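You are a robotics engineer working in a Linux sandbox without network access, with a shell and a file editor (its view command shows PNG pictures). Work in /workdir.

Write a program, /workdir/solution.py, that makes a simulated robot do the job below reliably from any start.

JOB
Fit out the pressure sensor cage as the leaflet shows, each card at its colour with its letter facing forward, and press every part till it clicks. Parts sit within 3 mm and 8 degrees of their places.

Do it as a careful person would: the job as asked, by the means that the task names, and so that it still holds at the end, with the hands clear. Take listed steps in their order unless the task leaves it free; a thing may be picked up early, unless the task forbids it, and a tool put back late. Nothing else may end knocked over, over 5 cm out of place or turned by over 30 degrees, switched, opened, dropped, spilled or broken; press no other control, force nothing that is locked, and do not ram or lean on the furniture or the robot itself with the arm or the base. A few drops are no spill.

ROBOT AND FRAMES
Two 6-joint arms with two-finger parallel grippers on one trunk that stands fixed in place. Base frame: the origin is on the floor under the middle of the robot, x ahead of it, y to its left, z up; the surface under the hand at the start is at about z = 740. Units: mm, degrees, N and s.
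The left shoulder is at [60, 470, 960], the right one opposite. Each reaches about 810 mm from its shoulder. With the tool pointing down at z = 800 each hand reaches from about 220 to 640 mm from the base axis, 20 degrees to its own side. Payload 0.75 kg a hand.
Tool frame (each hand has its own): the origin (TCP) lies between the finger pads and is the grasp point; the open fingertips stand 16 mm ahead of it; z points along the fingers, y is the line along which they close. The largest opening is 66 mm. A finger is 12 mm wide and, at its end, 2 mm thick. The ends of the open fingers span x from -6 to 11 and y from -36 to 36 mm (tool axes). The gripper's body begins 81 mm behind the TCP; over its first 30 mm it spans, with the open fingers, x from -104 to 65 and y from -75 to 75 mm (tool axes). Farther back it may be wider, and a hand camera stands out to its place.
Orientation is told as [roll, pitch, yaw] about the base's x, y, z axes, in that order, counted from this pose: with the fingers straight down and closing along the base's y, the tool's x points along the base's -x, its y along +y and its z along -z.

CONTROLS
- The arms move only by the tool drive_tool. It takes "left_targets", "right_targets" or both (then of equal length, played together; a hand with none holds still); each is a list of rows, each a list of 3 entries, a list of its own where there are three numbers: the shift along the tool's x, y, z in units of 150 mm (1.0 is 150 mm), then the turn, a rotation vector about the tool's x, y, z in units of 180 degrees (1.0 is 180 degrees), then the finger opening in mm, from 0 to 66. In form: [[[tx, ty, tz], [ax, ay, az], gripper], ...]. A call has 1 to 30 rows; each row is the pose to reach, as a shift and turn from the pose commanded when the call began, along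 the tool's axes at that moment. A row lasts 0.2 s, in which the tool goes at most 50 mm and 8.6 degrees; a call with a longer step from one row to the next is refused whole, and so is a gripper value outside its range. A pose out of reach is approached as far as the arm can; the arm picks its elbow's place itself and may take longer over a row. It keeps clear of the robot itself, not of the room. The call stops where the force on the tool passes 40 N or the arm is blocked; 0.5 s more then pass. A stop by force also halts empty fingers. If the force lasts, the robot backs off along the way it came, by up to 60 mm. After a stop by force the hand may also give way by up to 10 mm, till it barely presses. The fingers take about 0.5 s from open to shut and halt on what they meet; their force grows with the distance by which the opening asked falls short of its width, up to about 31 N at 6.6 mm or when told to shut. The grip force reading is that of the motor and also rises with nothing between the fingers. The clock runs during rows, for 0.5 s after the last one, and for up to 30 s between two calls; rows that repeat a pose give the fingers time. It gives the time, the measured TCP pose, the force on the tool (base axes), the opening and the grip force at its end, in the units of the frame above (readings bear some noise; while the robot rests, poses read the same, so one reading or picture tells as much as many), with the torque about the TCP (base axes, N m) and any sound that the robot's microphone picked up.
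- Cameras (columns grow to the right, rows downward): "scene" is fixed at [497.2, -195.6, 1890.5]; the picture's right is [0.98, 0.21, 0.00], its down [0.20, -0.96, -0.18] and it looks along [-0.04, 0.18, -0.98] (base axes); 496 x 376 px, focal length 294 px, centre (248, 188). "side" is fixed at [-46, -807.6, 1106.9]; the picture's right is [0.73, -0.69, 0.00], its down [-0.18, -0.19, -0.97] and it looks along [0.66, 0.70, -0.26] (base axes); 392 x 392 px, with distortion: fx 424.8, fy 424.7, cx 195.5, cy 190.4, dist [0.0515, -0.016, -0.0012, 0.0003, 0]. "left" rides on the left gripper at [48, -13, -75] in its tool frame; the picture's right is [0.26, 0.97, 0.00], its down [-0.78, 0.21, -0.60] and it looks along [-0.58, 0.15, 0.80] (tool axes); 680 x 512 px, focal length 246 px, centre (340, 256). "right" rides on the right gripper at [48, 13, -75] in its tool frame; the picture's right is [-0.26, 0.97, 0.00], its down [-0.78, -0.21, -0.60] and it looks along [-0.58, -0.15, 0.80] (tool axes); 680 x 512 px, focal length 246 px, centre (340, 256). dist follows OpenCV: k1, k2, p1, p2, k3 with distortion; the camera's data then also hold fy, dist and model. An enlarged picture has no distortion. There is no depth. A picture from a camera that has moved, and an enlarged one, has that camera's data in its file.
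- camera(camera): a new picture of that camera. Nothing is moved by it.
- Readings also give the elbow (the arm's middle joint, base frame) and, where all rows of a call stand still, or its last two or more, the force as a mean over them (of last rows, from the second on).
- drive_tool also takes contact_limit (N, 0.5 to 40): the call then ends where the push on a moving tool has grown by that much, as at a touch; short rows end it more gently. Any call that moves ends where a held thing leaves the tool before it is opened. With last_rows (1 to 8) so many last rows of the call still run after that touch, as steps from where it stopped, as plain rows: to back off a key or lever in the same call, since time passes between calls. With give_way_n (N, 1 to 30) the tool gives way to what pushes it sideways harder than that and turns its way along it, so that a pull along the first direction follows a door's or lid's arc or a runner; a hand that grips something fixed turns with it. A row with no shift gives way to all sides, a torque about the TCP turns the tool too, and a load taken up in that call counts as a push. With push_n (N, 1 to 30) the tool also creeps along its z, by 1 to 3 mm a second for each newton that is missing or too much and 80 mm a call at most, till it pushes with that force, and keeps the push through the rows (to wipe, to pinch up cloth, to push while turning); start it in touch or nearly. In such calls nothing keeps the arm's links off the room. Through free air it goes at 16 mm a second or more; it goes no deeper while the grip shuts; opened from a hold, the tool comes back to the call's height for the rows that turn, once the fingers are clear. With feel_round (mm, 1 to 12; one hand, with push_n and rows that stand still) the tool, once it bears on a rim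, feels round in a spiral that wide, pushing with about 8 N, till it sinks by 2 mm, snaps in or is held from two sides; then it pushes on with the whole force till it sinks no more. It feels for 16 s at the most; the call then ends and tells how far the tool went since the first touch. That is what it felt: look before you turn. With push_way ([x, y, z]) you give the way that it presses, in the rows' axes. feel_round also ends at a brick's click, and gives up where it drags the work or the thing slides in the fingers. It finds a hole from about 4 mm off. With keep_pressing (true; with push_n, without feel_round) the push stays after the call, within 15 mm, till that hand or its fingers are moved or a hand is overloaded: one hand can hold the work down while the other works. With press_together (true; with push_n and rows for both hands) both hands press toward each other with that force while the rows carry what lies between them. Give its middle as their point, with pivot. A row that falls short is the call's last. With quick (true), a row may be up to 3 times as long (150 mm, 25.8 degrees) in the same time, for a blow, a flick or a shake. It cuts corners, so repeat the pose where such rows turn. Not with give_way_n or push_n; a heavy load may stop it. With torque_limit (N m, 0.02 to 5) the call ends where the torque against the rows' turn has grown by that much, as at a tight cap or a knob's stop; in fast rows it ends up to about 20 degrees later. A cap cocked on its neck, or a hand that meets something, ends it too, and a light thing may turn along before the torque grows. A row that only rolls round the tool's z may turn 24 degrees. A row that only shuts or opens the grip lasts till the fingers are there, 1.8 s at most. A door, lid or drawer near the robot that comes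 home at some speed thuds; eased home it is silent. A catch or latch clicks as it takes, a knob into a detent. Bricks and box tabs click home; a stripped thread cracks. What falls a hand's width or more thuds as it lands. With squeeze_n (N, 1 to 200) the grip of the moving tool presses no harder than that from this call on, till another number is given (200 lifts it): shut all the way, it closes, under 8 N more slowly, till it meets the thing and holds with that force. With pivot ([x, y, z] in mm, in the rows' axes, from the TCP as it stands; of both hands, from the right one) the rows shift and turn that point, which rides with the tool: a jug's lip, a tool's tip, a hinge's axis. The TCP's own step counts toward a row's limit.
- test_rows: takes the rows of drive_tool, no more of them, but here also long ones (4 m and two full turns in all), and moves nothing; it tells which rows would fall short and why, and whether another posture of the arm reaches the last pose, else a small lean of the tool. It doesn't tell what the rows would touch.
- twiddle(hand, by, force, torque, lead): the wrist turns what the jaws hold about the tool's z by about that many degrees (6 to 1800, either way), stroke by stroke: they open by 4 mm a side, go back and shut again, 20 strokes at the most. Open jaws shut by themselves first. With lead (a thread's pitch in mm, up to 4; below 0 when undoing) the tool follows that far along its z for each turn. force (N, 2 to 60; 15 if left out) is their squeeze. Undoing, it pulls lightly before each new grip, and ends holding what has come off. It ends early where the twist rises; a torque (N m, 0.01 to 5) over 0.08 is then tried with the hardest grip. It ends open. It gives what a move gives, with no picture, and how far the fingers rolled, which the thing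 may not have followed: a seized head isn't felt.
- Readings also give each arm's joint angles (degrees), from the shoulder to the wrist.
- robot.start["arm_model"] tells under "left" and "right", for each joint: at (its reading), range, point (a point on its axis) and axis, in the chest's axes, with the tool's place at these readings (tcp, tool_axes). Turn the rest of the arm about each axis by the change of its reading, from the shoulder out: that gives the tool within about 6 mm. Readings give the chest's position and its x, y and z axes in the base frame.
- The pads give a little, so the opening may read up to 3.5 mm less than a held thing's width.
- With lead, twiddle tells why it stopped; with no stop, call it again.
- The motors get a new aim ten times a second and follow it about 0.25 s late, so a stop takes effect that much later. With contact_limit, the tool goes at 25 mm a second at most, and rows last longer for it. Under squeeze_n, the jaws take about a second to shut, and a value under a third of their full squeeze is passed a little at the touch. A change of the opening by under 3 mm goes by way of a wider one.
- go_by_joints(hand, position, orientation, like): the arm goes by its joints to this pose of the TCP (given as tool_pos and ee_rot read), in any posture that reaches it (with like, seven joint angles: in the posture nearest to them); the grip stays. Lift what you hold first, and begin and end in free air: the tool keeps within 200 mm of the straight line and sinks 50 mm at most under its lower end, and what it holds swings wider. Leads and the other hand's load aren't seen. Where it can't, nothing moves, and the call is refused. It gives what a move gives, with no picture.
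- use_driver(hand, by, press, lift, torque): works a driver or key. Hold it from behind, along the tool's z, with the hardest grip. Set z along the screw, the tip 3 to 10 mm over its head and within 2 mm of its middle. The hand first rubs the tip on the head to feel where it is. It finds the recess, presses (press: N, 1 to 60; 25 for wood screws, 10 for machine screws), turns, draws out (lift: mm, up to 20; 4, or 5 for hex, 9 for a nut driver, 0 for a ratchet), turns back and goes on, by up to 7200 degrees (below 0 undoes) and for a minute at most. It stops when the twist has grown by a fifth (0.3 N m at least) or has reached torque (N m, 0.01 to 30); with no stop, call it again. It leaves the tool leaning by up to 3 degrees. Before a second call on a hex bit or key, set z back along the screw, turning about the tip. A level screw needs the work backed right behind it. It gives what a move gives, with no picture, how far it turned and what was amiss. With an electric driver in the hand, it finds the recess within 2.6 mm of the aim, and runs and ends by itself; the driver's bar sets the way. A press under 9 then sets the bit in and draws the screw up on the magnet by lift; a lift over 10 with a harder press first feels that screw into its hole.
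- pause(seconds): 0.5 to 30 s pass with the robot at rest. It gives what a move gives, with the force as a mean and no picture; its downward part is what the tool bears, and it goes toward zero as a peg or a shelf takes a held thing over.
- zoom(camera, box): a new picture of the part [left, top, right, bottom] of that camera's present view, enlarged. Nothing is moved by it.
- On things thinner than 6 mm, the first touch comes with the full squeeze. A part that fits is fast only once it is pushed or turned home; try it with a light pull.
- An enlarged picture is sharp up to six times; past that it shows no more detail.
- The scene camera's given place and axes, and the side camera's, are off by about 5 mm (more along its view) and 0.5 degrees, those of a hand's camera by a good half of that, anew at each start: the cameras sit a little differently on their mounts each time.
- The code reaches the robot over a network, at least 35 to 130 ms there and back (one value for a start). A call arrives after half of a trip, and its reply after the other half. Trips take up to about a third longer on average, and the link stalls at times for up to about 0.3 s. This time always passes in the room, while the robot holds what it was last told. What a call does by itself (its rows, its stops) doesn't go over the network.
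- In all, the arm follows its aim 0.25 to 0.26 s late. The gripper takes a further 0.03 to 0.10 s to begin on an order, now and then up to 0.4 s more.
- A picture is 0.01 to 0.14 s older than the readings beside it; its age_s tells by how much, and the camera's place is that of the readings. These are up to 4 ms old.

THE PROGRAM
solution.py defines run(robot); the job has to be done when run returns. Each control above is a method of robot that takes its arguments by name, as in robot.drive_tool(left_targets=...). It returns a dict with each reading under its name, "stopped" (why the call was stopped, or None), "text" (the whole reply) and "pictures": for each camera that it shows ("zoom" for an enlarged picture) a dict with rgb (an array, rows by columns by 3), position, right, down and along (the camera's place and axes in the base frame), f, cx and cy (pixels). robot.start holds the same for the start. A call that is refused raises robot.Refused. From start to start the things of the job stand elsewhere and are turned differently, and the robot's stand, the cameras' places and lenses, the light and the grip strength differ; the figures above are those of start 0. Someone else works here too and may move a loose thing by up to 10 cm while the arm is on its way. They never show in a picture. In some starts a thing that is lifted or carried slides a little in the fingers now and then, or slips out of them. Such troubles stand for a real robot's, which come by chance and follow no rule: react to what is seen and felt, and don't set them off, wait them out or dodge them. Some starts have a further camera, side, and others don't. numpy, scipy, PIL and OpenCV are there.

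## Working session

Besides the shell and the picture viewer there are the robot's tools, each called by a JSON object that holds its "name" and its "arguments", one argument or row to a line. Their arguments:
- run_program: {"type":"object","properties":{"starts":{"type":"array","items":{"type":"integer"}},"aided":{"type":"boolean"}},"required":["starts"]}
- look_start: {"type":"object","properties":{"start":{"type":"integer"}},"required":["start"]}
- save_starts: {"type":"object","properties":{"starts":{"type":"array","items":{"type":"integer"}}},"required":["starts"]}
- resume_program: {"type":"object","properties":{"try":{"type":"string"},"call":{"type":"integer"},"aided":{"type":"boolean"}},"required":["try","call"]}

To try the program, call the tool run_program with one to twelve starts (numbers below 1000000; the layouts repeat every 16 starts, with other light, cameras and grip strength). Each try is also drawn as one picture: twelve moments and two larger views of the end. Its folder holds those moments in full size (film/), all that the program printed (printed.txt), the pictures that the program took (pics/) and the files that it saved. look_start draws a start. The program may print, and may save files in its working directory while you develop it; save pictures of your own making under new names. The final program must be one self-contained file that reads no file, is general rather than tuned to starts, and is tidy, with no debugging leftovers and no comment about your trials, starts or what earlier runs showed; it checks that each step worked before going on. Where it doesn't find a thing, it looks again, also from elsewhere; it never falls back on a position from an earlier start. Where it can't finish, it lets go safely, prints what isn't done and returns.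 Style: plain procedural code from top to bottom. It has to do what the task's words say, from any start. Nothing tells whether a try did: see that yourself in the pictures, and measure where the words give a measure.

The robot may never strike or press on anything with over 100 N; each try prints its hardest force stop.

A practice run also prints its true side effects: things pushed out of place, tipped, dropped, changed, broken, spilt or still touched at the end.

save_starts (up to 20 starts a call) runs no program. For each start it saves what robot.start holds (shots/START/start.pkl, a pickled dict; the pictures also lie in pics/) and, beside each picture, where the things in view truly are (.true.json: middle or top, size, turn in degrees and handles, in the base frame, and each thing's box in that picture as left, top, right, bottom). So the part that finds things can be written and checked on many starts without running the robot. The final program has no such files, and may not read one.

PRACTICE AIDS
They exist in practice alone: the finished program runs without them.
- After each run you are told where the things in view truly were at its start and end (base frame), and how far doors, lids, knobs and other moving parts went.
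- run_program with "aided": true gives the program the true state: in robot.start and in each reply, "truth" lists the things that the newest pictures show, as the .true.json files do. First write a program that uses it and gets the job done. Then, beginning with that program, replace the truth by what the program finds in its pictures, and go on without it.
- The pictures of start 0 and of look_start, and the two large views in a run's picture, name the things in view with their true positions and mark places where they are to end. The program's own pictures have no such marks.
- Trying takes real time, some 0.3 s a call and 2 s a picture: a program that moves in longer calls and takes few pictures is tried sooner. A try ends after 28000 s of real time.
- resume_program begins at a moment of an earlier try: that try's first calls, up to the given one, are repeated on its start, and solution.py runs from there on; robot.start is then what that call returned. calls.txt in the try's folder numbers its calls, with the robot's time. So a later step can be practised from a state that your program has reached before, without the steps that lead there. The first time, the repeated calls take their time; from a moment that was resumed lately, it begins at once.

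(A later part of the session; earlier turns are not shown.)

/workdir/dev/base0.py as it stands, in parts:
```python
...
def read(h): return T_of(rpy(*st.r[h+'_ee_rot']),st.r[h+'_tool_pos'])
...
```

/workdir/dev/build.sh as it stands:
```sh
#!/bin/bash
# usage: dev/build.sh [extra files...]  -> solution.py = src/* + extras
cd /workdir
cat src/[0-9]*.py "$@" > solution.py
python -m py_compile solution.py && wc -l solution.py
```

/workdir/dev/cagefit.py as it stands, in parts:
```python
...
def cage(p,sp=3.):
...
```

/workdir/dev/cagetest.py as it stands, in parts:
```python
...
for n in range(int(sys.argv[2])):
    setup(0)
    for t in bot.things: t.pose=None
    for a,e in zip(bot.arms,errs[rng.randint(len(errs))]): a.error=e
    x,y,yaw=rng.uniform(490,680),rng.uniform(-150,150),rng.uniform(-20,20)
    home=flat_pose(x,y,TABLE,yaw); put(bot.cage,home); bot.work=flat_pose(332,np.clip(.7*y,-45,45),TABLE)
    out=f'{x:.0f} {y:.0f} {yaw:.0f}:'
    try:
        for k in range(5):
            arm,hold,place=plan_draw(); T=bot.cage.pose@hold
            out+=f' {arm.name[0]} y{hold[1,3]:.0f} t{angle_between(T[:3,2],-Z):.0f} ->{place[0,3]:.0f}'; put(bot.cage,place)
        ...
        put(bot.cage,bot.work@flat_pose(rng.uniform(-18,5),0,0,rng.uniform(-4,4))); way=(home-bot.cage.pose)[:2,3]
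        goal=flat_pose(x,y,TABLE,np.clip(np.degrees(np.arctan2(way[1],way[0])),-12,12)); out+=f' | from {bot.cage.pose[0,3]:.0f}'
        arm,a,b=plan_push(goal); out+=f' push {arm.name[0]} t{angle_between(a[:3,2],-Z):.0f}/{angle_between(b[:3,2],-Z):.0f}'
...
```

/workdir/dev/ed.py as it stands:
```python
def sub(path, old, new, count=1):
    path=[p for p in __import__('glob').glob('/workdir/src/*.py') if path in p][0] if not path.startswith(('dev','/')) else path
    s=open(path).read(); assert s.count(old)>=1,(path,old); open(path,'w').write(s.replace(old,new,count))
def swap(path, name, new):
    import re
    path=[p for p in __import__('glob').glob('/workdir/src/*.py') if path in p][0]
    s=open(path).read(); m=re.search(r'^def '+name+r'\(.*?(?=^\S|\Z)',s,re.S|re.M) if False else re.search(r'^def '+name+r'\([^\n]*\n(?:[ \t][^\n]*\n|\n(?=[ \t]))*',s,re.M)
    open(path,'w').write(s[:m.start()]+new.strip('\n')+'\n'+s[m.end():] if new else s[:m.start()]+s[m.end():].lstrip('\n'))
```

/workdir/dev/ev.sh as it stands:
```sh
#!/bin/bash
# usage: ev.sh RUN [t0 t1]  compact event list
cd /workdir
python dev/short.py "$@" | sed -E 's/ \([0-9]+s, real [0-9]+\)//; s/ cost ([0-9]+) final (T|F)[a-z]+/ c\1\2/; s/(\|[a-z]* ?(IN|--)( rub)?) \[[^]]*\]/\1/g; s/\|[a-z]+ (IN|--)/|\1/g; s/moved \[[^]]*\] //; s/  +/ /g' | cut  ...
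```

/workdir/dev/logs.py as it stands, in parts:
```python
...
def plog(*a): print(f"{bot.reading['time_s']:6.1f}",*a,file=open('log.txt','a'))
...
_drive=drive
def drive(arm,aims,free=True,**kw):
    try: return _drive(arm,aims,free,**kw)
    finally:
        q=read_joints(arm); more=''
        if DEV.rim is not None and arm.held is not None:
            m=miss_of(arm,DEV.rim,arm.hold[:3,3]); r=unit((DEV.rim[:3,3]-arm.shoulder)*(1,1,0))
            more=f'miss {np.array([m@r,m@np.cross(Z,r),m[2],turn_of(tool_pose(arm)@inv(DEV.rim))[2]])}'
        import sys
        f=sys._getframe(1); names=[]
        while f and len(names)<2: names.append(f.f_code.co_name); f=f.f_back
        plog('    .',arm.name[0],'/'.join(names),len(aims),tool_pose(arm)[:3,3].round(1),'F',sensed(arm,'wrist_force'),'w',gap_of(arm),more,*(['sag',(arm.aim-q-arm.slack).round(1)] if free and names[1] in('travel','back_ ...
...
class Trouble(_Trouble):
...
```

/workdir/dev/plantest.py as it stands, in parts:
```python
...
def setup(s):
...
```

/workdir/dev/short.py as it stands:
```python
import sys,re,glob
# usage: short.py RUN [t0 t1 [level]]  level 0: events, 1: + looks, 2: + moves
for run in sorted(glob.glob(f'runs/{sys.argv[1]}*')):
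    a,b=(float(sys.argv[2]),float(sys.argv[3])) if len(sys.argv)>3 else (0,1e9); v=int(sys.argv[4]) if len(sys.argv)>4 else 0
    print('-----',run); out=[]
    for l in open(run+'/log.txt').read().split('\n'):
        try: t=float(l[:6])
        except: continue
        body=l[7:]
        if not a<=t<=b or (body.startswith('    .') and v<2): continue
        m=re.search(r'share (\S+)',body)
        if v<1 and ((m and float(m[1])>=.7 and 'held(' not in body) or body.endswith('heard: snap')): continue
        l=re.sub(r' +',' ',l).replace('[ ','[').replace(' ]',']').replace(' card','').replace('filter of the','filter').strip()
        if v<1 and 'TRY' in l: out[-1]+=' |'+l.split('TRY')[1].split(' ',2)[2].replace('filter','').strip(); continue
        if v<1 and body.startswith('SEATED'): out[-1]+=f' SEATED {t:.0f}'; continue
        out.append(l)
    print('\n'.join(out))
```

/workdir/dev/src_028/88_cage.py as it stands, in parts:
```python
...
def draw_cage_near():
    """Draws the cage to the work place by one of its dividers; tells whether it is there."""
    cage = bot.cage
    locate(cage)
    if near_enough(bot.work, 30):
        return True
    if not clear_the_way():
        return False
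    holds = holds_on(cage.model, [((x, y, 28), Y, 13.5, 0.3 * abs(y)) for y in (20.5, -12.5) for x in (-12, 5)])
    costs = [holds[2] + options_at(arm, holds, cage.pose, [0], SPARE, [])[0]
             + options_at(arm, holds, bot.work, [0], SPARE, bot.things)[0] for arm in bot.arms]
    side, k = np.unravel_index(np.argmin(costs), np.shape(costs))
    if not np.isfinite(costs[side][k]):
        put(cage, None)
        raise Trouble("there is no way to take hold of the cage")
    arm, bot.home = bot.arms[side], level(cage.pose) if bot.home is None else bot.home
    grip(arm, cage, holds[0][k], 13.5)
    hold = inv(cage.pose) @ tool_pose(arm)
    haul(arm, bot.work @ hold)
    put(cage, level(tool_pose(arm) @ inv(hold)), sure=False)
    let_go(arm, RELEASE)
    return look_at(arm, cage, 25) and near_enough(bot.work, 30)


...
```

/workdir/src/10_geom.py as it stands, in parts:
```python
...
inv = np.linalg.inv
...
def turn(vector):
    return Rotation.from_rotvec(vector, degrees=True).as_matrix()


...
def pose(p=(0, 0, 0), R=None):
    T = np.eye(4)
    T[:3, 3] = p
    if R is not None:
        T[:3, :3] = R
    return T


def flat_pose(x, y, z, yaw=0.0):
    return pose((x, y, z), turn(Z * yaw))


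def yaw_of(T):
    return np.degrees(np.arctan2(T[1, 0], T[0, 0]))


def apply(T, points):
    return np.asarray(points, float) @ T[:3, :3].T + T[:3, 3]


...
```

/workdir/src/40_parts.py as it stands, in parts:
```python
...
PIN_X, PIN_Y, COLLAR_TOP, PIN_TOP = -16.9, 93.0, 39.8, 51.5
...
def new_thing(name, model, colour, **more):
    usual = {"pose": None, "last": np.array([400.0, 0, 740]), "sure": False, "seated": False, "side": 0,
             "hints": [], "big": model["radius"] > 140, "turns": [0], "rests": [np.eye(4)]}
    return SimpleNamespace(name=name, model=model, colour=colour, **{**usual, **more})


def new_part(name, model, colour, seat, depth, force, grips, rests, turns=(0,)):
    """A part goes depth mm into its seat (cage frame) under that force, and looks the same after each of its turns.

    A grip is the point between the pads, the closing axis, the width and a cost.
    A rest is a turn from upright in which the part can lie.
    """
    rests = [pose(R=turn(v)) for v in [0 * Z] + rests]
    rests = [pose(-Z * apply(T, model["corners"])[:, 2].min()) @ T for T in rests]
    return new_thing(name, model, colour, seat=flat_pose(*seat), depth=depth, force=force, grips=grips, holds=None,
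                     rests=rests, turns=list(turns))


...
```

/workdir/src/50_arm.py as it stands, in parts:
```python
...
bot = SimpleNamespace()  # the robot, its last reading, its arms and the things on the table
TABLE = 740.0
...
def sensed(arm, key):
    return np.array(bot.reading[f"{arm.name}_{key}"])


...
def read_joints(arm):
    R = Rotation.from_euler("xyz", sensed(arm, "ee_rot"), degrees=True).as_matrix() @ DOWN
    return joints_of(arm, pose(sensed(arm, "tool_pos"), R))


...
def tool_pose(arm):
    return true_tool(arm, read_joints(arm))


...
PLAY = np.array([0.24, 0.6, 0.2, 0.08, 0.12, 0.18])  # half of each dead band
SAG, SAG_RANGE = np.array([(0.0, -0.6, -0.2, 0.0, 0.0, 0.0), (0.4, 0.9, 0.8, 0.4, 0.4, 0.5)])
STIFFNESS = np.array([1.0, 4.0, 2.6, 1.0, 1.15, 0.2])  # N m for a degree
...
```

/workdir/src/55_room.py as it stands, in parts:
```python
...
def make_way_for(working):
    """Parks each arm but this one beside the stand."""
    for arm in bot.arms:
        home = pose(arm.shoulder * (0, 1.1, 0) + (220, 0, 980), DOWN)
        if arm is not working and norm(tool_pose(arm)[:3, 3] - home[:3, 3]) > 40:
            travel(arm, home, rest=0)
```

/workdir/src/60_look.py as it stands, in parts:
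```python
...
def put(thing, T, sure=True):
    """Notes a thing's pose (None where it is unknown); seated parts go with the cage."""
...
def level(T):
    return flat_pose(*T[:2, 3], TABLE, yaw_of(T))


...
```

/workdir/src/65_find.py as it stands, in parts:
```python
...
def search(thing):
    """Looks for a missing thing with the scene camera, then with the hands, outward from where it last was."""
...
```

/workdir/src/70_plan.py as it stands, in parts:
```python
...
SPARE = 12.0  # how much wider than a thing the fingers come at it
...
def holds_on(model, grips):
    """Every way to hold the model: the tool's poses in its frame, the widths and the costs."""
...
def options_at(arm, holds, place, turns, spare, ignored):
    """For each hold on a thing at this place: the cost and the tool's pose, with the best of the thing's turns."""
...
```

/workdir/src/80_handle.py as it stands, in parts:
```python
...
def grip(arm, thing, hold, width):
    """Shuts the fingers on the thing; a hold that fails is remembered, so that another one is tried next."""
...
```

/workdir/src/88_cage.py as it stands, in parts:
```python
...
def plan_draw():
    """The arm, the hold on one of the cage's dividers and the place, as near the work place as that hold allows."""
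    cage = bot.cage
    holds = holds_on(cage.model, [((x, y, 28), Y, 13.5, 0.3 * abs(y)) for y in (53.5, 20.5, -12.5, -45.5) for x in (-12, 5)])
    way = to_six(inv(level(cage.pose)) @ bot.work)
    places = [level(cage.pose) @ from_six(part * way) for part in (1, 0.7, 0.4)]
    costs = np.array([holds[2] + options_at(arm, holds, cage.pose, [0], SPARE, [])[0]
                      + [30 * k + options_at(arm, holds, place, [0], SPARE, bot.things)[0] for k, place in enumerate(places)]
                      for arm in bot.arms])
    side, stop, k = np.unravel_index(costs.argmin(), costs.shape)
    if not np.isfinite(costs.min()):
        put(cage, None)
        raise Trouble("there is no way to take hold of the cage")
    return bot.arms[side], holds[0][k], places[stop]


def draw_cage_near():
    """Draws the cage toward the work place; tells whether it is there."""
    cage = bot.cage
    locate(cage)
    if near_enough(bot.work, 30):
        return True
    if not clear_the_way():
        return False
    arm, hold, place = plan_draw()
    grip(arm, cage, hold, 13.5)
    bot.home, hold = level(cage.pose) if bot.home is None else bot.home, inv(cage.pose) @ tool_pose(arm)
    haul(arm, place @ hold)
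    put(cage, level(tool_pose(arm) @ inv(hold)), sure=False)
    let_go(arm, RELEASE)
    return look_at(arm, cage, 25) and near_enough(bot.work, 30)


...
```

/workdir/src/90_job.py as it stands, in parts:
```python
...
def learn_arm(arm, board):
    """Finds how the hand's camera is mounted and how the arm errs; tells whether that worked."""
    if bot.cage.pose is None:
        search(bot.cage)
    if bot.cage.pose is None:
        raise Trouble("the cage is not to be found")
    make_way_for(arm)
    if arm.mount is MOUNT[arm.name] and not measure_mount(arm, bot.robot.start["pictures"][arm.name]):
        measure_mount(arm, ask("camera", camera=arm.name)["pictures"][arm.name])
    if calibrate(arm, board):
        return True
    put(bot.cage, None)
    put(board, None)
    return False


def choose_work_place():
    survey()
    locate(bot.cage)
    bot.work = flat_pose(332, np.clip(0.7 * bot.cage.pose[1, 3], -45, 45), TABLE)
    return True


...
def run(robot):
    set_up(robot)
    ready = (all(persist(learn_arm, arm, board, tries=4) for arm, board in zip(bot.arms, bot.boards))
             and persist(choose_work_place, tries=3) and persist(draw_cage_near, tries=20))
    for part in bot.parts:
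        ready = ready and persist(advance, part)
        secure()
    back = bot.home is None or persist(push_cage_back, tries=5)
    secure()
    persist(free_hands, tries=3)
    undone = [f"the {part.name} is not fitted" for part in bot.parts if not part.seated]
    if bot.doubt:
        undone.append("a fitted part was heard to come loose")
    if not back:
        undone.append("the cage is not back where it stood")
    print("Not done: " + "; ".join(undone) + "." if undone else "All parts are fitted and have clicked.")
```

```bash
cd /workdir && dev/ev.sh runs/030_start72 0 200 | grep -i "cage" | head -12; python - <<'EOF'
exec(open('dev/ed.py').read())
sub('88_','for x in (-12, 5)])','for x in (-12, 5, 24)])')
sub('88_','''    bot.home, hold = level(cage.pose) if bot.home is None else bot.home, inv(cage.pose) @ tool_pose(arm)
''','''    hold = inv(cage.pose) @ tool_pose(arm)
''')
sub('90_','''    bot.work = flat_pose(332, np.clip(0.7 * bot.cage.pose[1, 3], -45, 45), TABLE)
''','''    bot.home, bot.work = level(bot.cage.pose), flat_pose(338, np.clip(0.7 * bot.cage.pose[1, 3], -45, 45), TABLE)
''')
sub('dev/cagetest.py','flat_pose(332,','flat_pose(338,')
sub('dev/cagetest.py','uniform(490,680),rng.uniform(-150,150)','uniform(580,690),rng.uniform(-110,110)')
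sub('dev/cagetest.py',"goal=flat_pose(x,y,","goal=flat_pose(583,.5*y,")
EOF
OMP_NUM_THREADS=1 python dev/cagetest.py 2 30
```

```text
22
600 95 18: l y54 t15 ->338 | from 331 push l t20/35
603 26 -8: l y20 t35 ->338 | from 326 push l t15/35
655 -0 3: THERE IS NO WAY TO TAKE HOLD OF THE CAGE
666 78 -0: l y54 t40 ->338 | from 339 push l t20/40
613 -47 -15: r y-46 t40 ->338 | from 324 push r t20/40
605 -86 -11: r y-46 t25 ->338 | from 328 push r t20/40
632 34 12: THERE IS NO WAY TO TAKE HOLD OF THE CAGE
647 108 -15: l y20 t30 ->338 | from 323 push l t15/30
604 109 -7: l y20 t25 ->338 | from 326 push l t20/40
665 8 18: THERE IS NO WAY TO TAKE HOLD OF THE CAGE
670 99 13: l y54 t35 ->338 | from 332 push l t20/35
627 85 18: l y54 t30 ->338 | from 332 push l t20/35
664 -73 -8: THERE IS NO WAY TO TAKE HOLD OF THE CAGE
664 95 8: l y54 t35 ->338 | from 332 push l t20/35
643 -23 17: r y-46 t40 ->338 | from 320 push r t15/40
668 -51 3: THERE IS NO WAY TO TAKE HOLD OF THE CAGE
653 -25 -0: THERE IS NO WAY TO TAKE HOLD OF THE CAGE
671 -19 5: THERE IS NO WAY TO TAKE HOLD OF THE CAGE
622 102 6: l y54 t15 ->338 | from 342 push l t20/35
677 20 11: THERE IS NO WAY TO TAKE HOLD OF THE CAGE
687 16 -1: THERE IS NO WAY TO TAKE HOLD OF THE CAGE
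646 -87 -5: r y-46 t35 ->338 | from 325 push r t20/35
609 91 -3: l y20 t25 ->338 | from 332 push l t20/40
661 87 14: l y54 t35 ->338 | from 332 push l t20/35
657 -56 -13: THERE IS NO WAY TO TAKE HOLD OF THE CAGE
674 -63 -20: THERE IS NO WAY TO TAKE HOLD OF THE CAGE
599 3 15: r y-46 t35 ->338 | from 338 push r t20/45
583 81 -9: l y20 t15 ->338 | from 323 push l t20/40
651 -74 15: r y-12 t35 ->338 | from 325 push r t20/35
649 -47 13: r y-46 t40 ->338 | from 333 push r t20/40
```

```bash
cd /workdir && python - <<'EOF'
exec(open('dev/ed.py').read())
sub('88_','''    holds = holds_on(cage.model, [((x, y, 28), Y, 13.5, 0.3 * abs(y)) for y in (53.5, 20.5, -12.5, -45.5) for x in (-12, 5, 24)])
''','''    points = product((-12, 5, 24), (53.5, 20.5, -12.5, -45.5), (28, 32))
    holds = holds_on(cage.model, [((x, y, z), Y, 13.5, 0.3 * abs(y) + 3 * (z - 28)) for x, y, z in points])
''')
EOF
OMP_NUM_THREADS=1 python dev/cagetest.py 2 30 | awk '$1>630'; grep -i "cage" runs/030_start72/log.txt | sed -n 8,22p | cut -c1-170
```

```text
Still running in the background as job /tmp/bash_jobs.1000/367d5981527a (pid 7918).
```

```bash
cat /tmp/bash_jobs.1000/367d5981527a/stdout
```

```text
655 -0 3: THERE IS NO WAY TO TAKE HOLD OF THE CAGE
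666 78 -0: l y54 t40 ->338 | from 339 push l t20/40
632 34 12: l y54 t45 ->426 l y20 t0 ->338 | from 335 push l t20/40
685 10 -17: THERE IS NO WAY TO TAKE HOLD OF THE CAGE
671 3 -11: THERE IS NO WAY TO TAKE HOLD OF THE CAGE
664 -73 -8: r y-46 t45 ->338 | from 332 push r t20/35
688 -13 0: THERE IS NO WAY TO TAKE HOLD OF THE CAGE
641 16 -4: l y54 t50 ->429 l y20 t0 ->338 | from 341 push l t20/45
661 35 -11: l y54 t50 ->435 l y20 t0 ->338 | from 330 push l t20/40
666 7 19: THERE IS NO WAY TO TAKE HOLD OF THE CAGE
645 -2 2: THERE IS NO WAY TO TAKE HOLD OF THE CAGE
649 -45 -13: THERE IS NO WAY TO TAKE HOLD OF THE CAGE
677 63 1: l y54 t40 ->338 | from 326 push l t20/30
673 107 -18: l y20 t40 ->338 | from 325 push l t20/35
640 -106 -19: r y-46 t30 ->338 | from 342 push r t20/40
  42.1     . sight left cage 1.5
  60.4 #10 sight cage share 0.93 moved [ 2.4 -0.5 -0.6  0.1  0.2  0.2] at [588.8  44.6 739.7] up 1.0
  60.4     . sight right cage 0.4
  64.0 #11 sight cage share 0.89 moved [ 0.2  0.1 -0.2  0.1  0.   0. ] at [588.2  44.9 739.7] up 1.0
  64.0     . sight right cage 0.5
  67.6 #12 sight cage share 0.91 moved [ 0.2 -0.4 -0.7 -0.  -0.1 -0.1] at [588.6  44.4 739.2] up 1.0
  67.6     . sight right cage 0.6
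  81.6 #14 look(0.10) cage share 0.13 moved [-1.1 -1.4  1.2  1.  -1.   1.2] at [587.7  43.2 740.7] up 1.0
  81.6 TROUBLE the cage is not where it was
  85.7 #15 inspect cage share 0.15 moved [ -9.  -21.8  -1.7  -0.2  -0.4   0.1] at [579.7  22.8 737.8] up 1.0
  91.8 #16 inspect cage share 0.15 moved [-12.6  -9.3   3.9   0.1   0.2   0.1] at [576.2  35.3 743.4] up 1.0
  91.8   INSPECTED cage None
  98.3     . find cage 0.89 [499.  41. 742.] 1.0
  98.3 #17 FIND scene cage:[499  41 766]
 105.2 #18 inspect cage share 0.91 moved [-0.2 -0.1 -0.8 -0.3 -0.   0.1] at [498.7  40.9 739.2] up 1.0
```

```bash
cd /workdir && cat > /tmp/e3.py <<'EOF'
exec(open('dev/ed.py').read())
swap('88_','plan_draw','''def cheapest_pull(holds, shares):
    """The arm, the hold on the cage, its width and the place that it reaches, at one of these shares of the way."""
    cage = bot.cage
    way = bot.work[:3, 3] - cage.pose[:3, 3]
    places = [flat_pose(*(cage.pose[:2, 3] + share * way[:2]), TABLE, (1 - share) * yaw_of(cage.pose)) for share in shares]
    costs = np.array([holds[2] + options_at(arm, holds, cage.pose, [0], SPARE, [])[0]
                      + [30 * k + options_at(arm, holds, place, [0], SPARE, bot.things)[0] for k, place in enumerate(places)]
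                      for arm in bot.arms])
    side, stop, k = np.unravel_index(costs.argmin(), costs.shape)
    return (bot.arms[side], holds[0][k], holds[1][k], places[stop]) if np.isfinite(costs.min()) else None


def plan_draw():
    """The cage is drawn by a divider; where these are too far, its farther end is first drawn a little by its pin."""
    cage = bot.cage
    points = product((-12, 5, 24), (53.5, 20.5, -12.5, -45.5), (28, 32))
    cage.holds = cage.holds or holds_on(cage.model, [((x, y, z), Y, 13.5, 0.3 * abs(y) + 3 * (z - 28)) for x, y, z in points])
    pins = [((PIN_X, y, 46), turn(angle * Z) @ Y, 6, -5 * y * cage.pose[0, 1])
            for y in (PIN_Y, -PIN_Y) for angle in range(-60, 61, 20)]
    pull = cheapest_pull(cage.holds, (1, 0.7, 0.4)) or cheapest_pull(holds_on(cage.model, pins), [0.15])
    if pull is None:
        put(cage, None)
        raise Trouble("there is no way to take hold of the cage")
    return pull
''')
sub('88_','''    arm, hold, place = plan_draw()
    grip(arm, cage, hold, 13.5)''','''    arm, hold, width, place = plan_draw()
    grip(arm, cage, hold, width)''')
sub('40_','''"hints": [], "big"''','''"hints": [], "holds": None, "big"''')
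sub('40_','''grips=grips, holds=None,
                     rests=rests''','''grips=grips,
                     rests=rests''')
sub('90_','''    bot.home, bot.work = level(bot.cage.pose), flat_pose(338,''','''    bot.work = flat_pose(338,''')
sub('90_','''    make_way_for(arm)
    if arm.mount''','''    bot.home = bot.cage.pose if bot.home is None else bot.home
    make_way_for(arm)
    if arm.mount''')
sub('90_','back = bot.home is None or','back = bot.work is None or')
sub('dev/cagetest.py','''arm,hold,place=plan_draw(); T=bot.cage.pose@hold''','''arm,hold,w,place=plan_draw(); T=bot.cage.pose@hold
            if w<7:
                p0=apply(bot.cage.pose,(0,np.sign(hold[1,3])*93,0)); d=(place@hold-T)[:3,3]; c=apply(bot.cage.pose,(0,-np.sign(hold[1,3])*81,0))
                place=flat_pose(*c,np.degrees(np.cross(p0-c,d)[2]/174**2))@pose(-c)@bot.cage.pose; out+=' PIN' ''')
sub('dev/cagetest.py',"    setup(0)\n","    H=getattr(getattr(bot,'cage',0),'holds',None); setup(0); bot.cage.holds=H\n")
sub('dev/cagetest.py',"uniform(580,690),rng.uniform(-110,110),rng.uniform(-20,20)","uniform(645,690),rng.uniform(-60,60),rng.uniform(-12,12)")
sub('dev/cagetest.py',"range(5)","range(8)")
EOF
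python /tmp/e3.py; (OMP_NUM_THREADS=1 timeout 400 python dev/cagetest.py 3 8 & OMP_NUM_THREADS=1 timeout 400 python dev/cagetest.py 4 8; wait)
```

```text
22
670 57 5: l y54 t45 ->338 | from 336 push l t20/35
22
648 41 -9: l y54 t40 ->338 | from 333 push l t20/40
655 24 10: PIN l y95 t25 ->635 PIN l y95 t20 ->621 r y-12 t45 ->338 | from 335 push l t20/40
651 -35 -11: PIN r y-95 t25 ->631 PIN r y-95 t20 ->618 PIN r y-94 t15 ->609 l y-12 t45 ->338 | from 330 push r t20/40
661 12 -3: THERE IS NO WAY TO TAKE HOLD OF THE CAGE
645 -14 -11: PIN r y-95 t25 ->627 l y54 t45 ->338 | from 342 push r t20/40
647 53 -1: l y54 t35 ->338 | from 330 push l t20/35
653 28 -2: l y54 t45 ->338 | from 332 push l t20/40
657 -56 -7: r y-46 t40 ->338 | from 325 push r t15/35
656 -15 3: r y-46 t50 ->433 r y-12 t0 ->338 | from 325 push l t15/40
665 -34 -4: PIN r y-95 t25 ->643 PIN r y-95 t20 ->627 PIN r y-94 t15 ->617 l y-12 t50 ->422 r y-12 t0 ->338 | from 331 push r t20/40
670 -29 -2: PIN r y-95 t25 ->648 PIN r y-95 t20 ->631 PIN r y-94 t15 ->620 l y-12 t50 ->423 r y-12 t0 ->338 | from 327 push r t20/40
652 5 7: PIN l y95 t25 ->632 r y-46 t45 ->338 | from 327 push r t20/45
677 -58 -9: PIN r y-95 t25 ->656 PIN r y-96 t25 ->641 PIN r y-95 t20 ->631 PIN r y-95 t20 ->626 PIN r y-95 t20 ->622 l y-46 t50 ->423 r y-12 t0 ->338 | from 327 push r t20/40
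662 -49 4: r y-46 t45 ->338 | from 333 push r t20/40
659 8 6: THERE IS NO WAY TO TAKE HOLD OF THE CAGE
```

```bash
cd /workdir && sed -i 's/(PIN_X, y, 46)/(PIN_X, y, 48.5)/' src/88_cage.py && (OMP_NUM_THREADS=1 timeout 400 python dev/cagetest.py 3 8 & OMP_NUM_THREADS=1 timeout 400 python dev/cagetest.py 4 8; wait) | grep "PIN\|NO WAY"
```

```text
655 24 10: PIN r y-95 t40 ->632 l y54 t40 ->338 | from 335 push l t20/40
651 -35 -11: PIN l y96 t45 ->628 r y-46 t35 ->338 | from 330 push r t20/40
665 -34 -4: PIN l y98 t45 ->642 r y-46 t40 ->338 | from 331 push r t20/40
661 12 -3: PIN l y95 t35 ->639 PIN r y-95 t35 ->617 l y54 t40 ->338 | from 339 push l t20/40
670 -29 -2: PIN l y98 t45 ->647 r y-46 t40 ->338 | from 327 push r t20/40
652 5 7: PIN r y-95 t35 ->630 l y54 t45 ->338 | from 327 push r t20/45
687 44 8: PIN r y-100 t60 ->662 l y54 t45 ->338 | from 326 push l t20/40
677 -58 -9: PIN l y97 t50 ->653 r y-46 t40 ->338 | from 327 push r t20/40
659 8 6: PIN r y-95 t35 ->636 l y54 t50 ->427 r y-12 t5 ->338 | from 334 push r t20/45
```

```bash
cd /workdir && cat > dev/exp10.py <<'EOF'

# experiment: pins first, then a draw in two stages
PULL=SimpleNamespace(n=0)
_cheapest_pull=cheapest_pull
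def cheapest_pull(holds,shares):
    if len(shares)>1:
        if bot.cage.pose[0,3]>555: return None
        if bot.cage.pose[0,3]>500: shares=[.6]
    r=_cheapest_pull(holds,shares); plog('== PULL',bot.cage.pose[:2,3].round(),round(yaw_of(bot.cage.pose)),None if r is None else (r[0].name,r[1][:3,3].round(),r[2])); return r
EOF
dev/build.sh dev/logs.py dev/exp10.py
cat runs/030*/log.txt | grep -c RESYNC; grep -h RESYNC runs/030*/log.txt | head -12; python - <<'EOF'
import glob,re,numpy as np
S=[]
for f in glob.glob('/workdir/runs/030*/log.txt'):
    for l in open(f):
        m=re.search(r'sag \[(.*?)\]',l)
        if m: S.append([float(x) for x in m[1].split()])
print(len(S)); print(np.percentile(S,[0,1,10,50,90,99,100],axis=0))
EOF
```

```text
2093 solution.py
572
   3.3     . RESYNC left [-0.25  0.    0.    0.72  0.4  -0.15]
   5.7     . RESYNC right [ 0.4   0.    0.   -0.36  0.03  0.46]
  23.1     . RESYNC left [ 0.    0.   -0.15  0.19  0.   -0.17]
  26.4     . RESYNC left [0.   0.   0.   0.35 0.   0.  ]
  32.2     . RESYNC left [ 0.    0.   -0.14  0.    0.    0.  ]
  34.9     . RESYNC left [ 0.    0.   -0.55  0.    0.    0.  ]
  42.1     . RESYNC left [ 0.    0.    0.    0.34  0.05 -0.29]
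  45.7     . RESYNC left [0.   0.   0.   0.24 0.28 0.  ]
  67.6     . RESYNC right [0.   0.   0.   0.12 0.   0.  ]
  71.8     . RESYNC right [ 0.    0.    0.   -0.09  0.31  0.  ]
  81.6     . RESYNC left [ 0.    0.   -0.68  0.    0.42  0.  ]
  85.7     . RESYNC left [ 0.    0.   -0.19  0.    0.    0.  ]
751
[[-0.8  -1.9  -1.5  -0.7  -0.7  -1.1 ]
 [-0.6  -1.65 -1.4  -0.7  -0.6  -0.8 ]
 [-0.3  -1.3  -1.1  -0.5  -0.4  -0.4 ]
 [ 0.   -0.7  -0.4   0.    0.1   0.  ]
 [ 0.3   0.1   0.3   0.5   0.5   0.4 ]
 [ 0.6   0.65  0.9   0.65  0.6   0.7 ]
 [ 0.7   0.7   1.1   0.8   0.7   0.9 ]]
```

{"name": "run_program", "arguments": {
  "starts": [89,90]
}}

```text
start 89: the program ran to its end; ended at 904 s after 636 calls; force stops 0; side effects: none; picture: runs/031_start89/film.png
truly, at the start (base frame, mm): sensor cage middle [578.0, 10.0, 766.0], turned -90.0 degrees; red sensor card middle [575.0, 373.0, 785.0], turned -92.0 degrees; yellow sensor card middle [572.0, 273.0, 785.0], turned -92.0 degrees; green sensor card middle [576.0, 423.0, 785.0], turned -92.0 degrees; blue sensor card middle [574.0, 323.0, 785.0], turned -92.0 degrees; black controller card middle [628.0, 206.0, 781.0], turned 152.0 degrees; lock bar middle [412.0, -435.0, 757.0], turned -18.0 degrees; line filter middle [516.0, -185.0, 765.0], turned 50.0 degrees; line filter middle [397.0, -196.0, 757.0], turned -122.0 degrees; line filter middle [541.0, -295.0, 765.0], turned 173.0 degrees; line filter middle [690.0, -292.0, 765.0], turned -177.0 degrees; terminal block middle [726.0, -398.0, 756.0], turned -109.0 degrees; fuse carrier middle [489.0, -141.0, 757.0], turned 20.0 degrees; parts board middle [578.0, -300.0, 753.0], turned -90.0 degrees; parts board middle [564.0,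 323.0, 750.0], turned -92.0 degrees
truly, at the end (base frame, mm): sensor cage middle [573.0, 13.0, 766.0], turned -92.0 degrees; red sensor card middle [581.0, 82.0, 791.0], turned -92.0 degrees; yellow sensor card middle [580.0, 50.0, 791.0], turned -92.0 degrees; green sensor card middle [579.0, 16.0, 791.0], turned -92.0 degrees; blue sensor card middle [578.0, -17.0, 791.0], turned -92.0 degrees; black controller card middle [576.0, -53.0, 787.0], turned -92.0 degrees; lock bar middle [555.0, 13.0, 798.0], turned 88.0 degrees; line filter middle [593.0, 82.0, 837.0], turned 85.0 degrees; line filter middle [590.0, -17.0, 837.0], turned -91.0 degrees; line filter middle [592.0, 49.0, 837.0], turned -134.0 degrees; line filter middle [591.0, 15.0, 837.0], turned -111.0 degrees; terminal block middle [583.0, 132.0, 772.0], turned -92.0 degrees; fuse carrier middle [574.0, -108.0, 773.0], turned 99.0 degrees
Trouble: the fingers did not get round the filter of the green card.
All parts are fitted and have clicked.

start 90: the program ran to its end; ended at 895 s after 654 calls; force stops 0; side effects: none; picture: runs/031_start90/film.png
truly, at the start (base frame, mm): sensor cage middle [582.0, 13.0, 766.0], turned -91.0 degrees; red sensor card middle [588.0, 370.0, 785.0], turned -90.0 degrees; yellow sensor card middle [588.0, 270.0, 785.0], turned -90.0 degrees; green sensor card middle [588.0, 420.0, 785.0], turned -90.0 degrees; blue sensor card middle [588.0, 320.0, 785.0], turned -90.0 degrees; black controller card middle [678.0, 252.0, 781.0], turned -172.0 degrees; lock bar middle [658.0, -300.0, 765.0], turned -90.0 degrees; line filter middle [696.0, -351.0, 765.0], turned 45.0 degrees; line filter middle [486.0, -139.0, 757.0],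 turned -23.0 degrees; line filter middle [462.0, -207.0, 765.0], turned 90.0 degrees; line filter middle [365.0, -156.0, 757.0], turned -123.0 degrees; terminal block middle [495.0, -404.0, 766.0], turned -90.0 degrees; fuse carrier middle [545.0, -467.0, 757.0], turned -77.0 degrees; parts board middle [578.0, -300.0, 753.0], turned -90.0 degrees; parts board middle [578.0, 320.0, 750.0], turned -90.0 degrees
truly, at the end (base frame, mm): sensor cage middle [578.0, 17.0, 766.0], turned -91.0 degrees; red sensor card middle [585.0, 87.0, 791.0], turned -92.0 degrees; yellow sensor card middle [584.0, 54.0, 791.0], turned -91.0 degrees; green sensor card middle [583.0, 21.0, 791.0], turned -91.0 degrees; blue sensor card middle [582.0, -12.0, 791.0], turned -91.0 degrees; black controller card middle [582.0, -49.0, 787.0], turned -92.0 degrees; lock bar middle [559.0, 18.0, 798.0], turned -91.0 degrees; line filter middle [596.0, 54.0, 837.0], turned 96.0 degrees; line filter middle [597.0, 86.0, 837.0], turned -167.0 degrees; line filter middle [595.0, -12.0, 837.0], turned 129.0 degrees; line filter middle [595.0, 21.0, 837.0], turned -100.0 degrees; terminal block middle [586.0, 137.0, 772.0], turned -91.0 degrees; fuse carrier middle [580.0, -103.0, 773.0], turned 48.0 degrees
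All parts are fitted and have clicked.
```

```bash
cd /workdir && python - <<'EOF'
exec(open('dev/ed.py').read())
sub('50_','[(0.0, -0.6, -0.2, 0.0, 0.0, 0.0), (0.4, 0.9, 0.8, 0.4, 0.4, 0.5)]','[(0.0, -0.6, -0.3, 0.0, 0.0, 0.0), (0.7, 1.3, 1.2, 0.8, 0.8, 0.9)]')
EOF
grep -h "PULL" runs/031*/log.txt | cut -c1-120; for r in runs/031_start89 runs/030_start72; do grep -B9 "did not get round" $r/log.txt | grep -v RESYNC | cut -c1-170; done
```

```text
  97.6 == PULL [587.   5.] 0 ('left', array([-17.,  93.,  60.]), np.int64(6))
 148.8 == PULL [565.   7.] 9 ('right', array([-18., -94.,  60.]), np.int64(6))
 180.7 == PULL [543.   5.] 0 ('left', array([-12.,  54.,  39.]), np.float64(13.5))
 207.8 == PULL [431.   9.] 5 ('left', array([-9., 20., 39.]), np.float64(13.5))
 114.8 == PULL [588.  18.] 0 ('left', array([-18.,  94.,  60.]), np.int64(6))
 163.4 == PULL [566.  18.] 9 ('right', array([-19., -94.,  62.]), np.int64(6))
 203.6 == PULL [545.  14.] 0 ('left', array([-12.,  54.,  39.]), np.float64(13.5))
 226.4 == PULL [435.  17.] 6 ('left', array([-9., 20., 36.]), np.float64(13.5))
 630.7     . r move/approach 3 [ 697.4 -296.6  774.2] F [-6.6 -2.4  0.9] w 32.6 
 631.5     . r nudge/settle 1 [ 696.2 -297.4  775.1] F [-3.6 -1.5 -0.5] w 32.6 
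 632.2     . r nudge/settle 1 [ 697.7 -298.7  776.1] F [-1.5 -0.3  0.9] w 32.6 
 633.0     . r nudge/settle 1 [ 694.4 -296.8  771. ] F [ 2.3  1.1 -0.8] w 32.6 
 633.8     . r nudge/settle 1 [ 693.9 -296.9  769.2] F [ 6.3  1.5 -0.3] w 32.6 
 635.1     . r move/back_off 4 [ 677.3 -298.9  810.8] F [ 6.2  0.6 -1.6] w 32.6  sag [-0.2 -1.3 -0.6  0.1  0.5 -0.1]
 635.1 TROUBLE the fingers did not get round the filter of the green card
 352.2   INSPECTED lock bar (array([ 734., -274.,  762.]), array([-0.06,  0.04,  1.  ]))
 352.2 == lock bar right cost 62 final False w 25.4 tilts 42 45 to [ 345. -417.] (6s, real 480)
 367.4     . r move/travel 23 [ 705.1 -293.4  805. ] F [ 0.1 -0.2  0.3] w 37.1  sag [-0.1 -0.9 -0.1 -0.4  0.  -0.2]
 367.4 #56 look lock bar share 0.98 moved [-1.7  0.3  1.7  0.1  0.8  0.3] at [ 730.8 -273.2  746.5] up 1.0
 368.7     . r move/approach 3 [ 709.7 -287.   791.1] F [-4.3 -1.3  0.5] w 37.1 
 369.8     . r move/approach 2 [ 717.7 -283.5  784.3] F [-5.7 -1.3  1.2] w 37.1 
 370.9     . r move/approach 3 [ 726.7 -273.1  778.6] F [-5.3 -0.6  3. ] w 37.1 
 371.8     . r nudge/settle 1 [ 726.4 -271.8  778.2] F [-3.7  2.   7.2] w 37.1 
 373.1     . r move/back_off 4 [ 701.8 -291.   807. ] F [ 5.5  1.4 -2.3] w 37.1  sag [-0.2 -1.  -0.4 -0.4 -0.1  0. ]
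 373.1 TROUBLE the fingers did not get round the lock bar
```

```bash
cd /workdir && for r in runs/03[01]*; do echo -n "$r: "; awk '/TRY/{n++} /SEATED/{printf "%d ",n; n=0} /THUMB/{printf "T"} /LIFT OUT/{printf "L"} /pop/{printf "POP "}' $r/log.txt; echo; done
```

```text
runs/030_start72: 1 1 1 1 1 1 3 1 1 1 1 1 
runs/030_start73: 
runs/030_start74: 
runs/030_start75: 1 1 1 1 3 3 1 1 3 3 1 1 
runs/030_start76: 1 1 1 2 1 2 1 8 1 1 1 1 
runs/030_start77: 1 1 1 1 1 1 1 1 1 1 1 2 
runs/030_start78: 1 1 1 1 1 1 1 2 1 2 1 1 
runs/030_start79: 1 1 1 1 L4 1 1 1 1 1 1 T1 
runs/031_start89: 2 1 1 1 LL4 1 1 1 1 1 1 1 
runs/031_start90: 1 1 2 1 1 5 6 1 1 1 3 1 
```

```bash
cd /workdir && python - <<'EOF'
exec(open('dev/ed.py').read())
sub('dev/logs.py',"    try: return _drive(arm,aims,free,**kw)\n    finally:\n","    a0,q0=arm.aim,read_joints(arm)\n    try: return _drive(arm,aims,free,**kw)\n    finally:\n        pickle.dump((arm.name,a0,q0,np.array(aims),arm.aim,read_joints(arm),sensed(arm,'wrist_force'),free,arm.held is not None,__import__('sys')._getframe(1).f_code.co_name),open('joints.pkl','ab'))\n")
EOF
dev/build.sh dev/logs.py
```

```text
2086 solution.py
```

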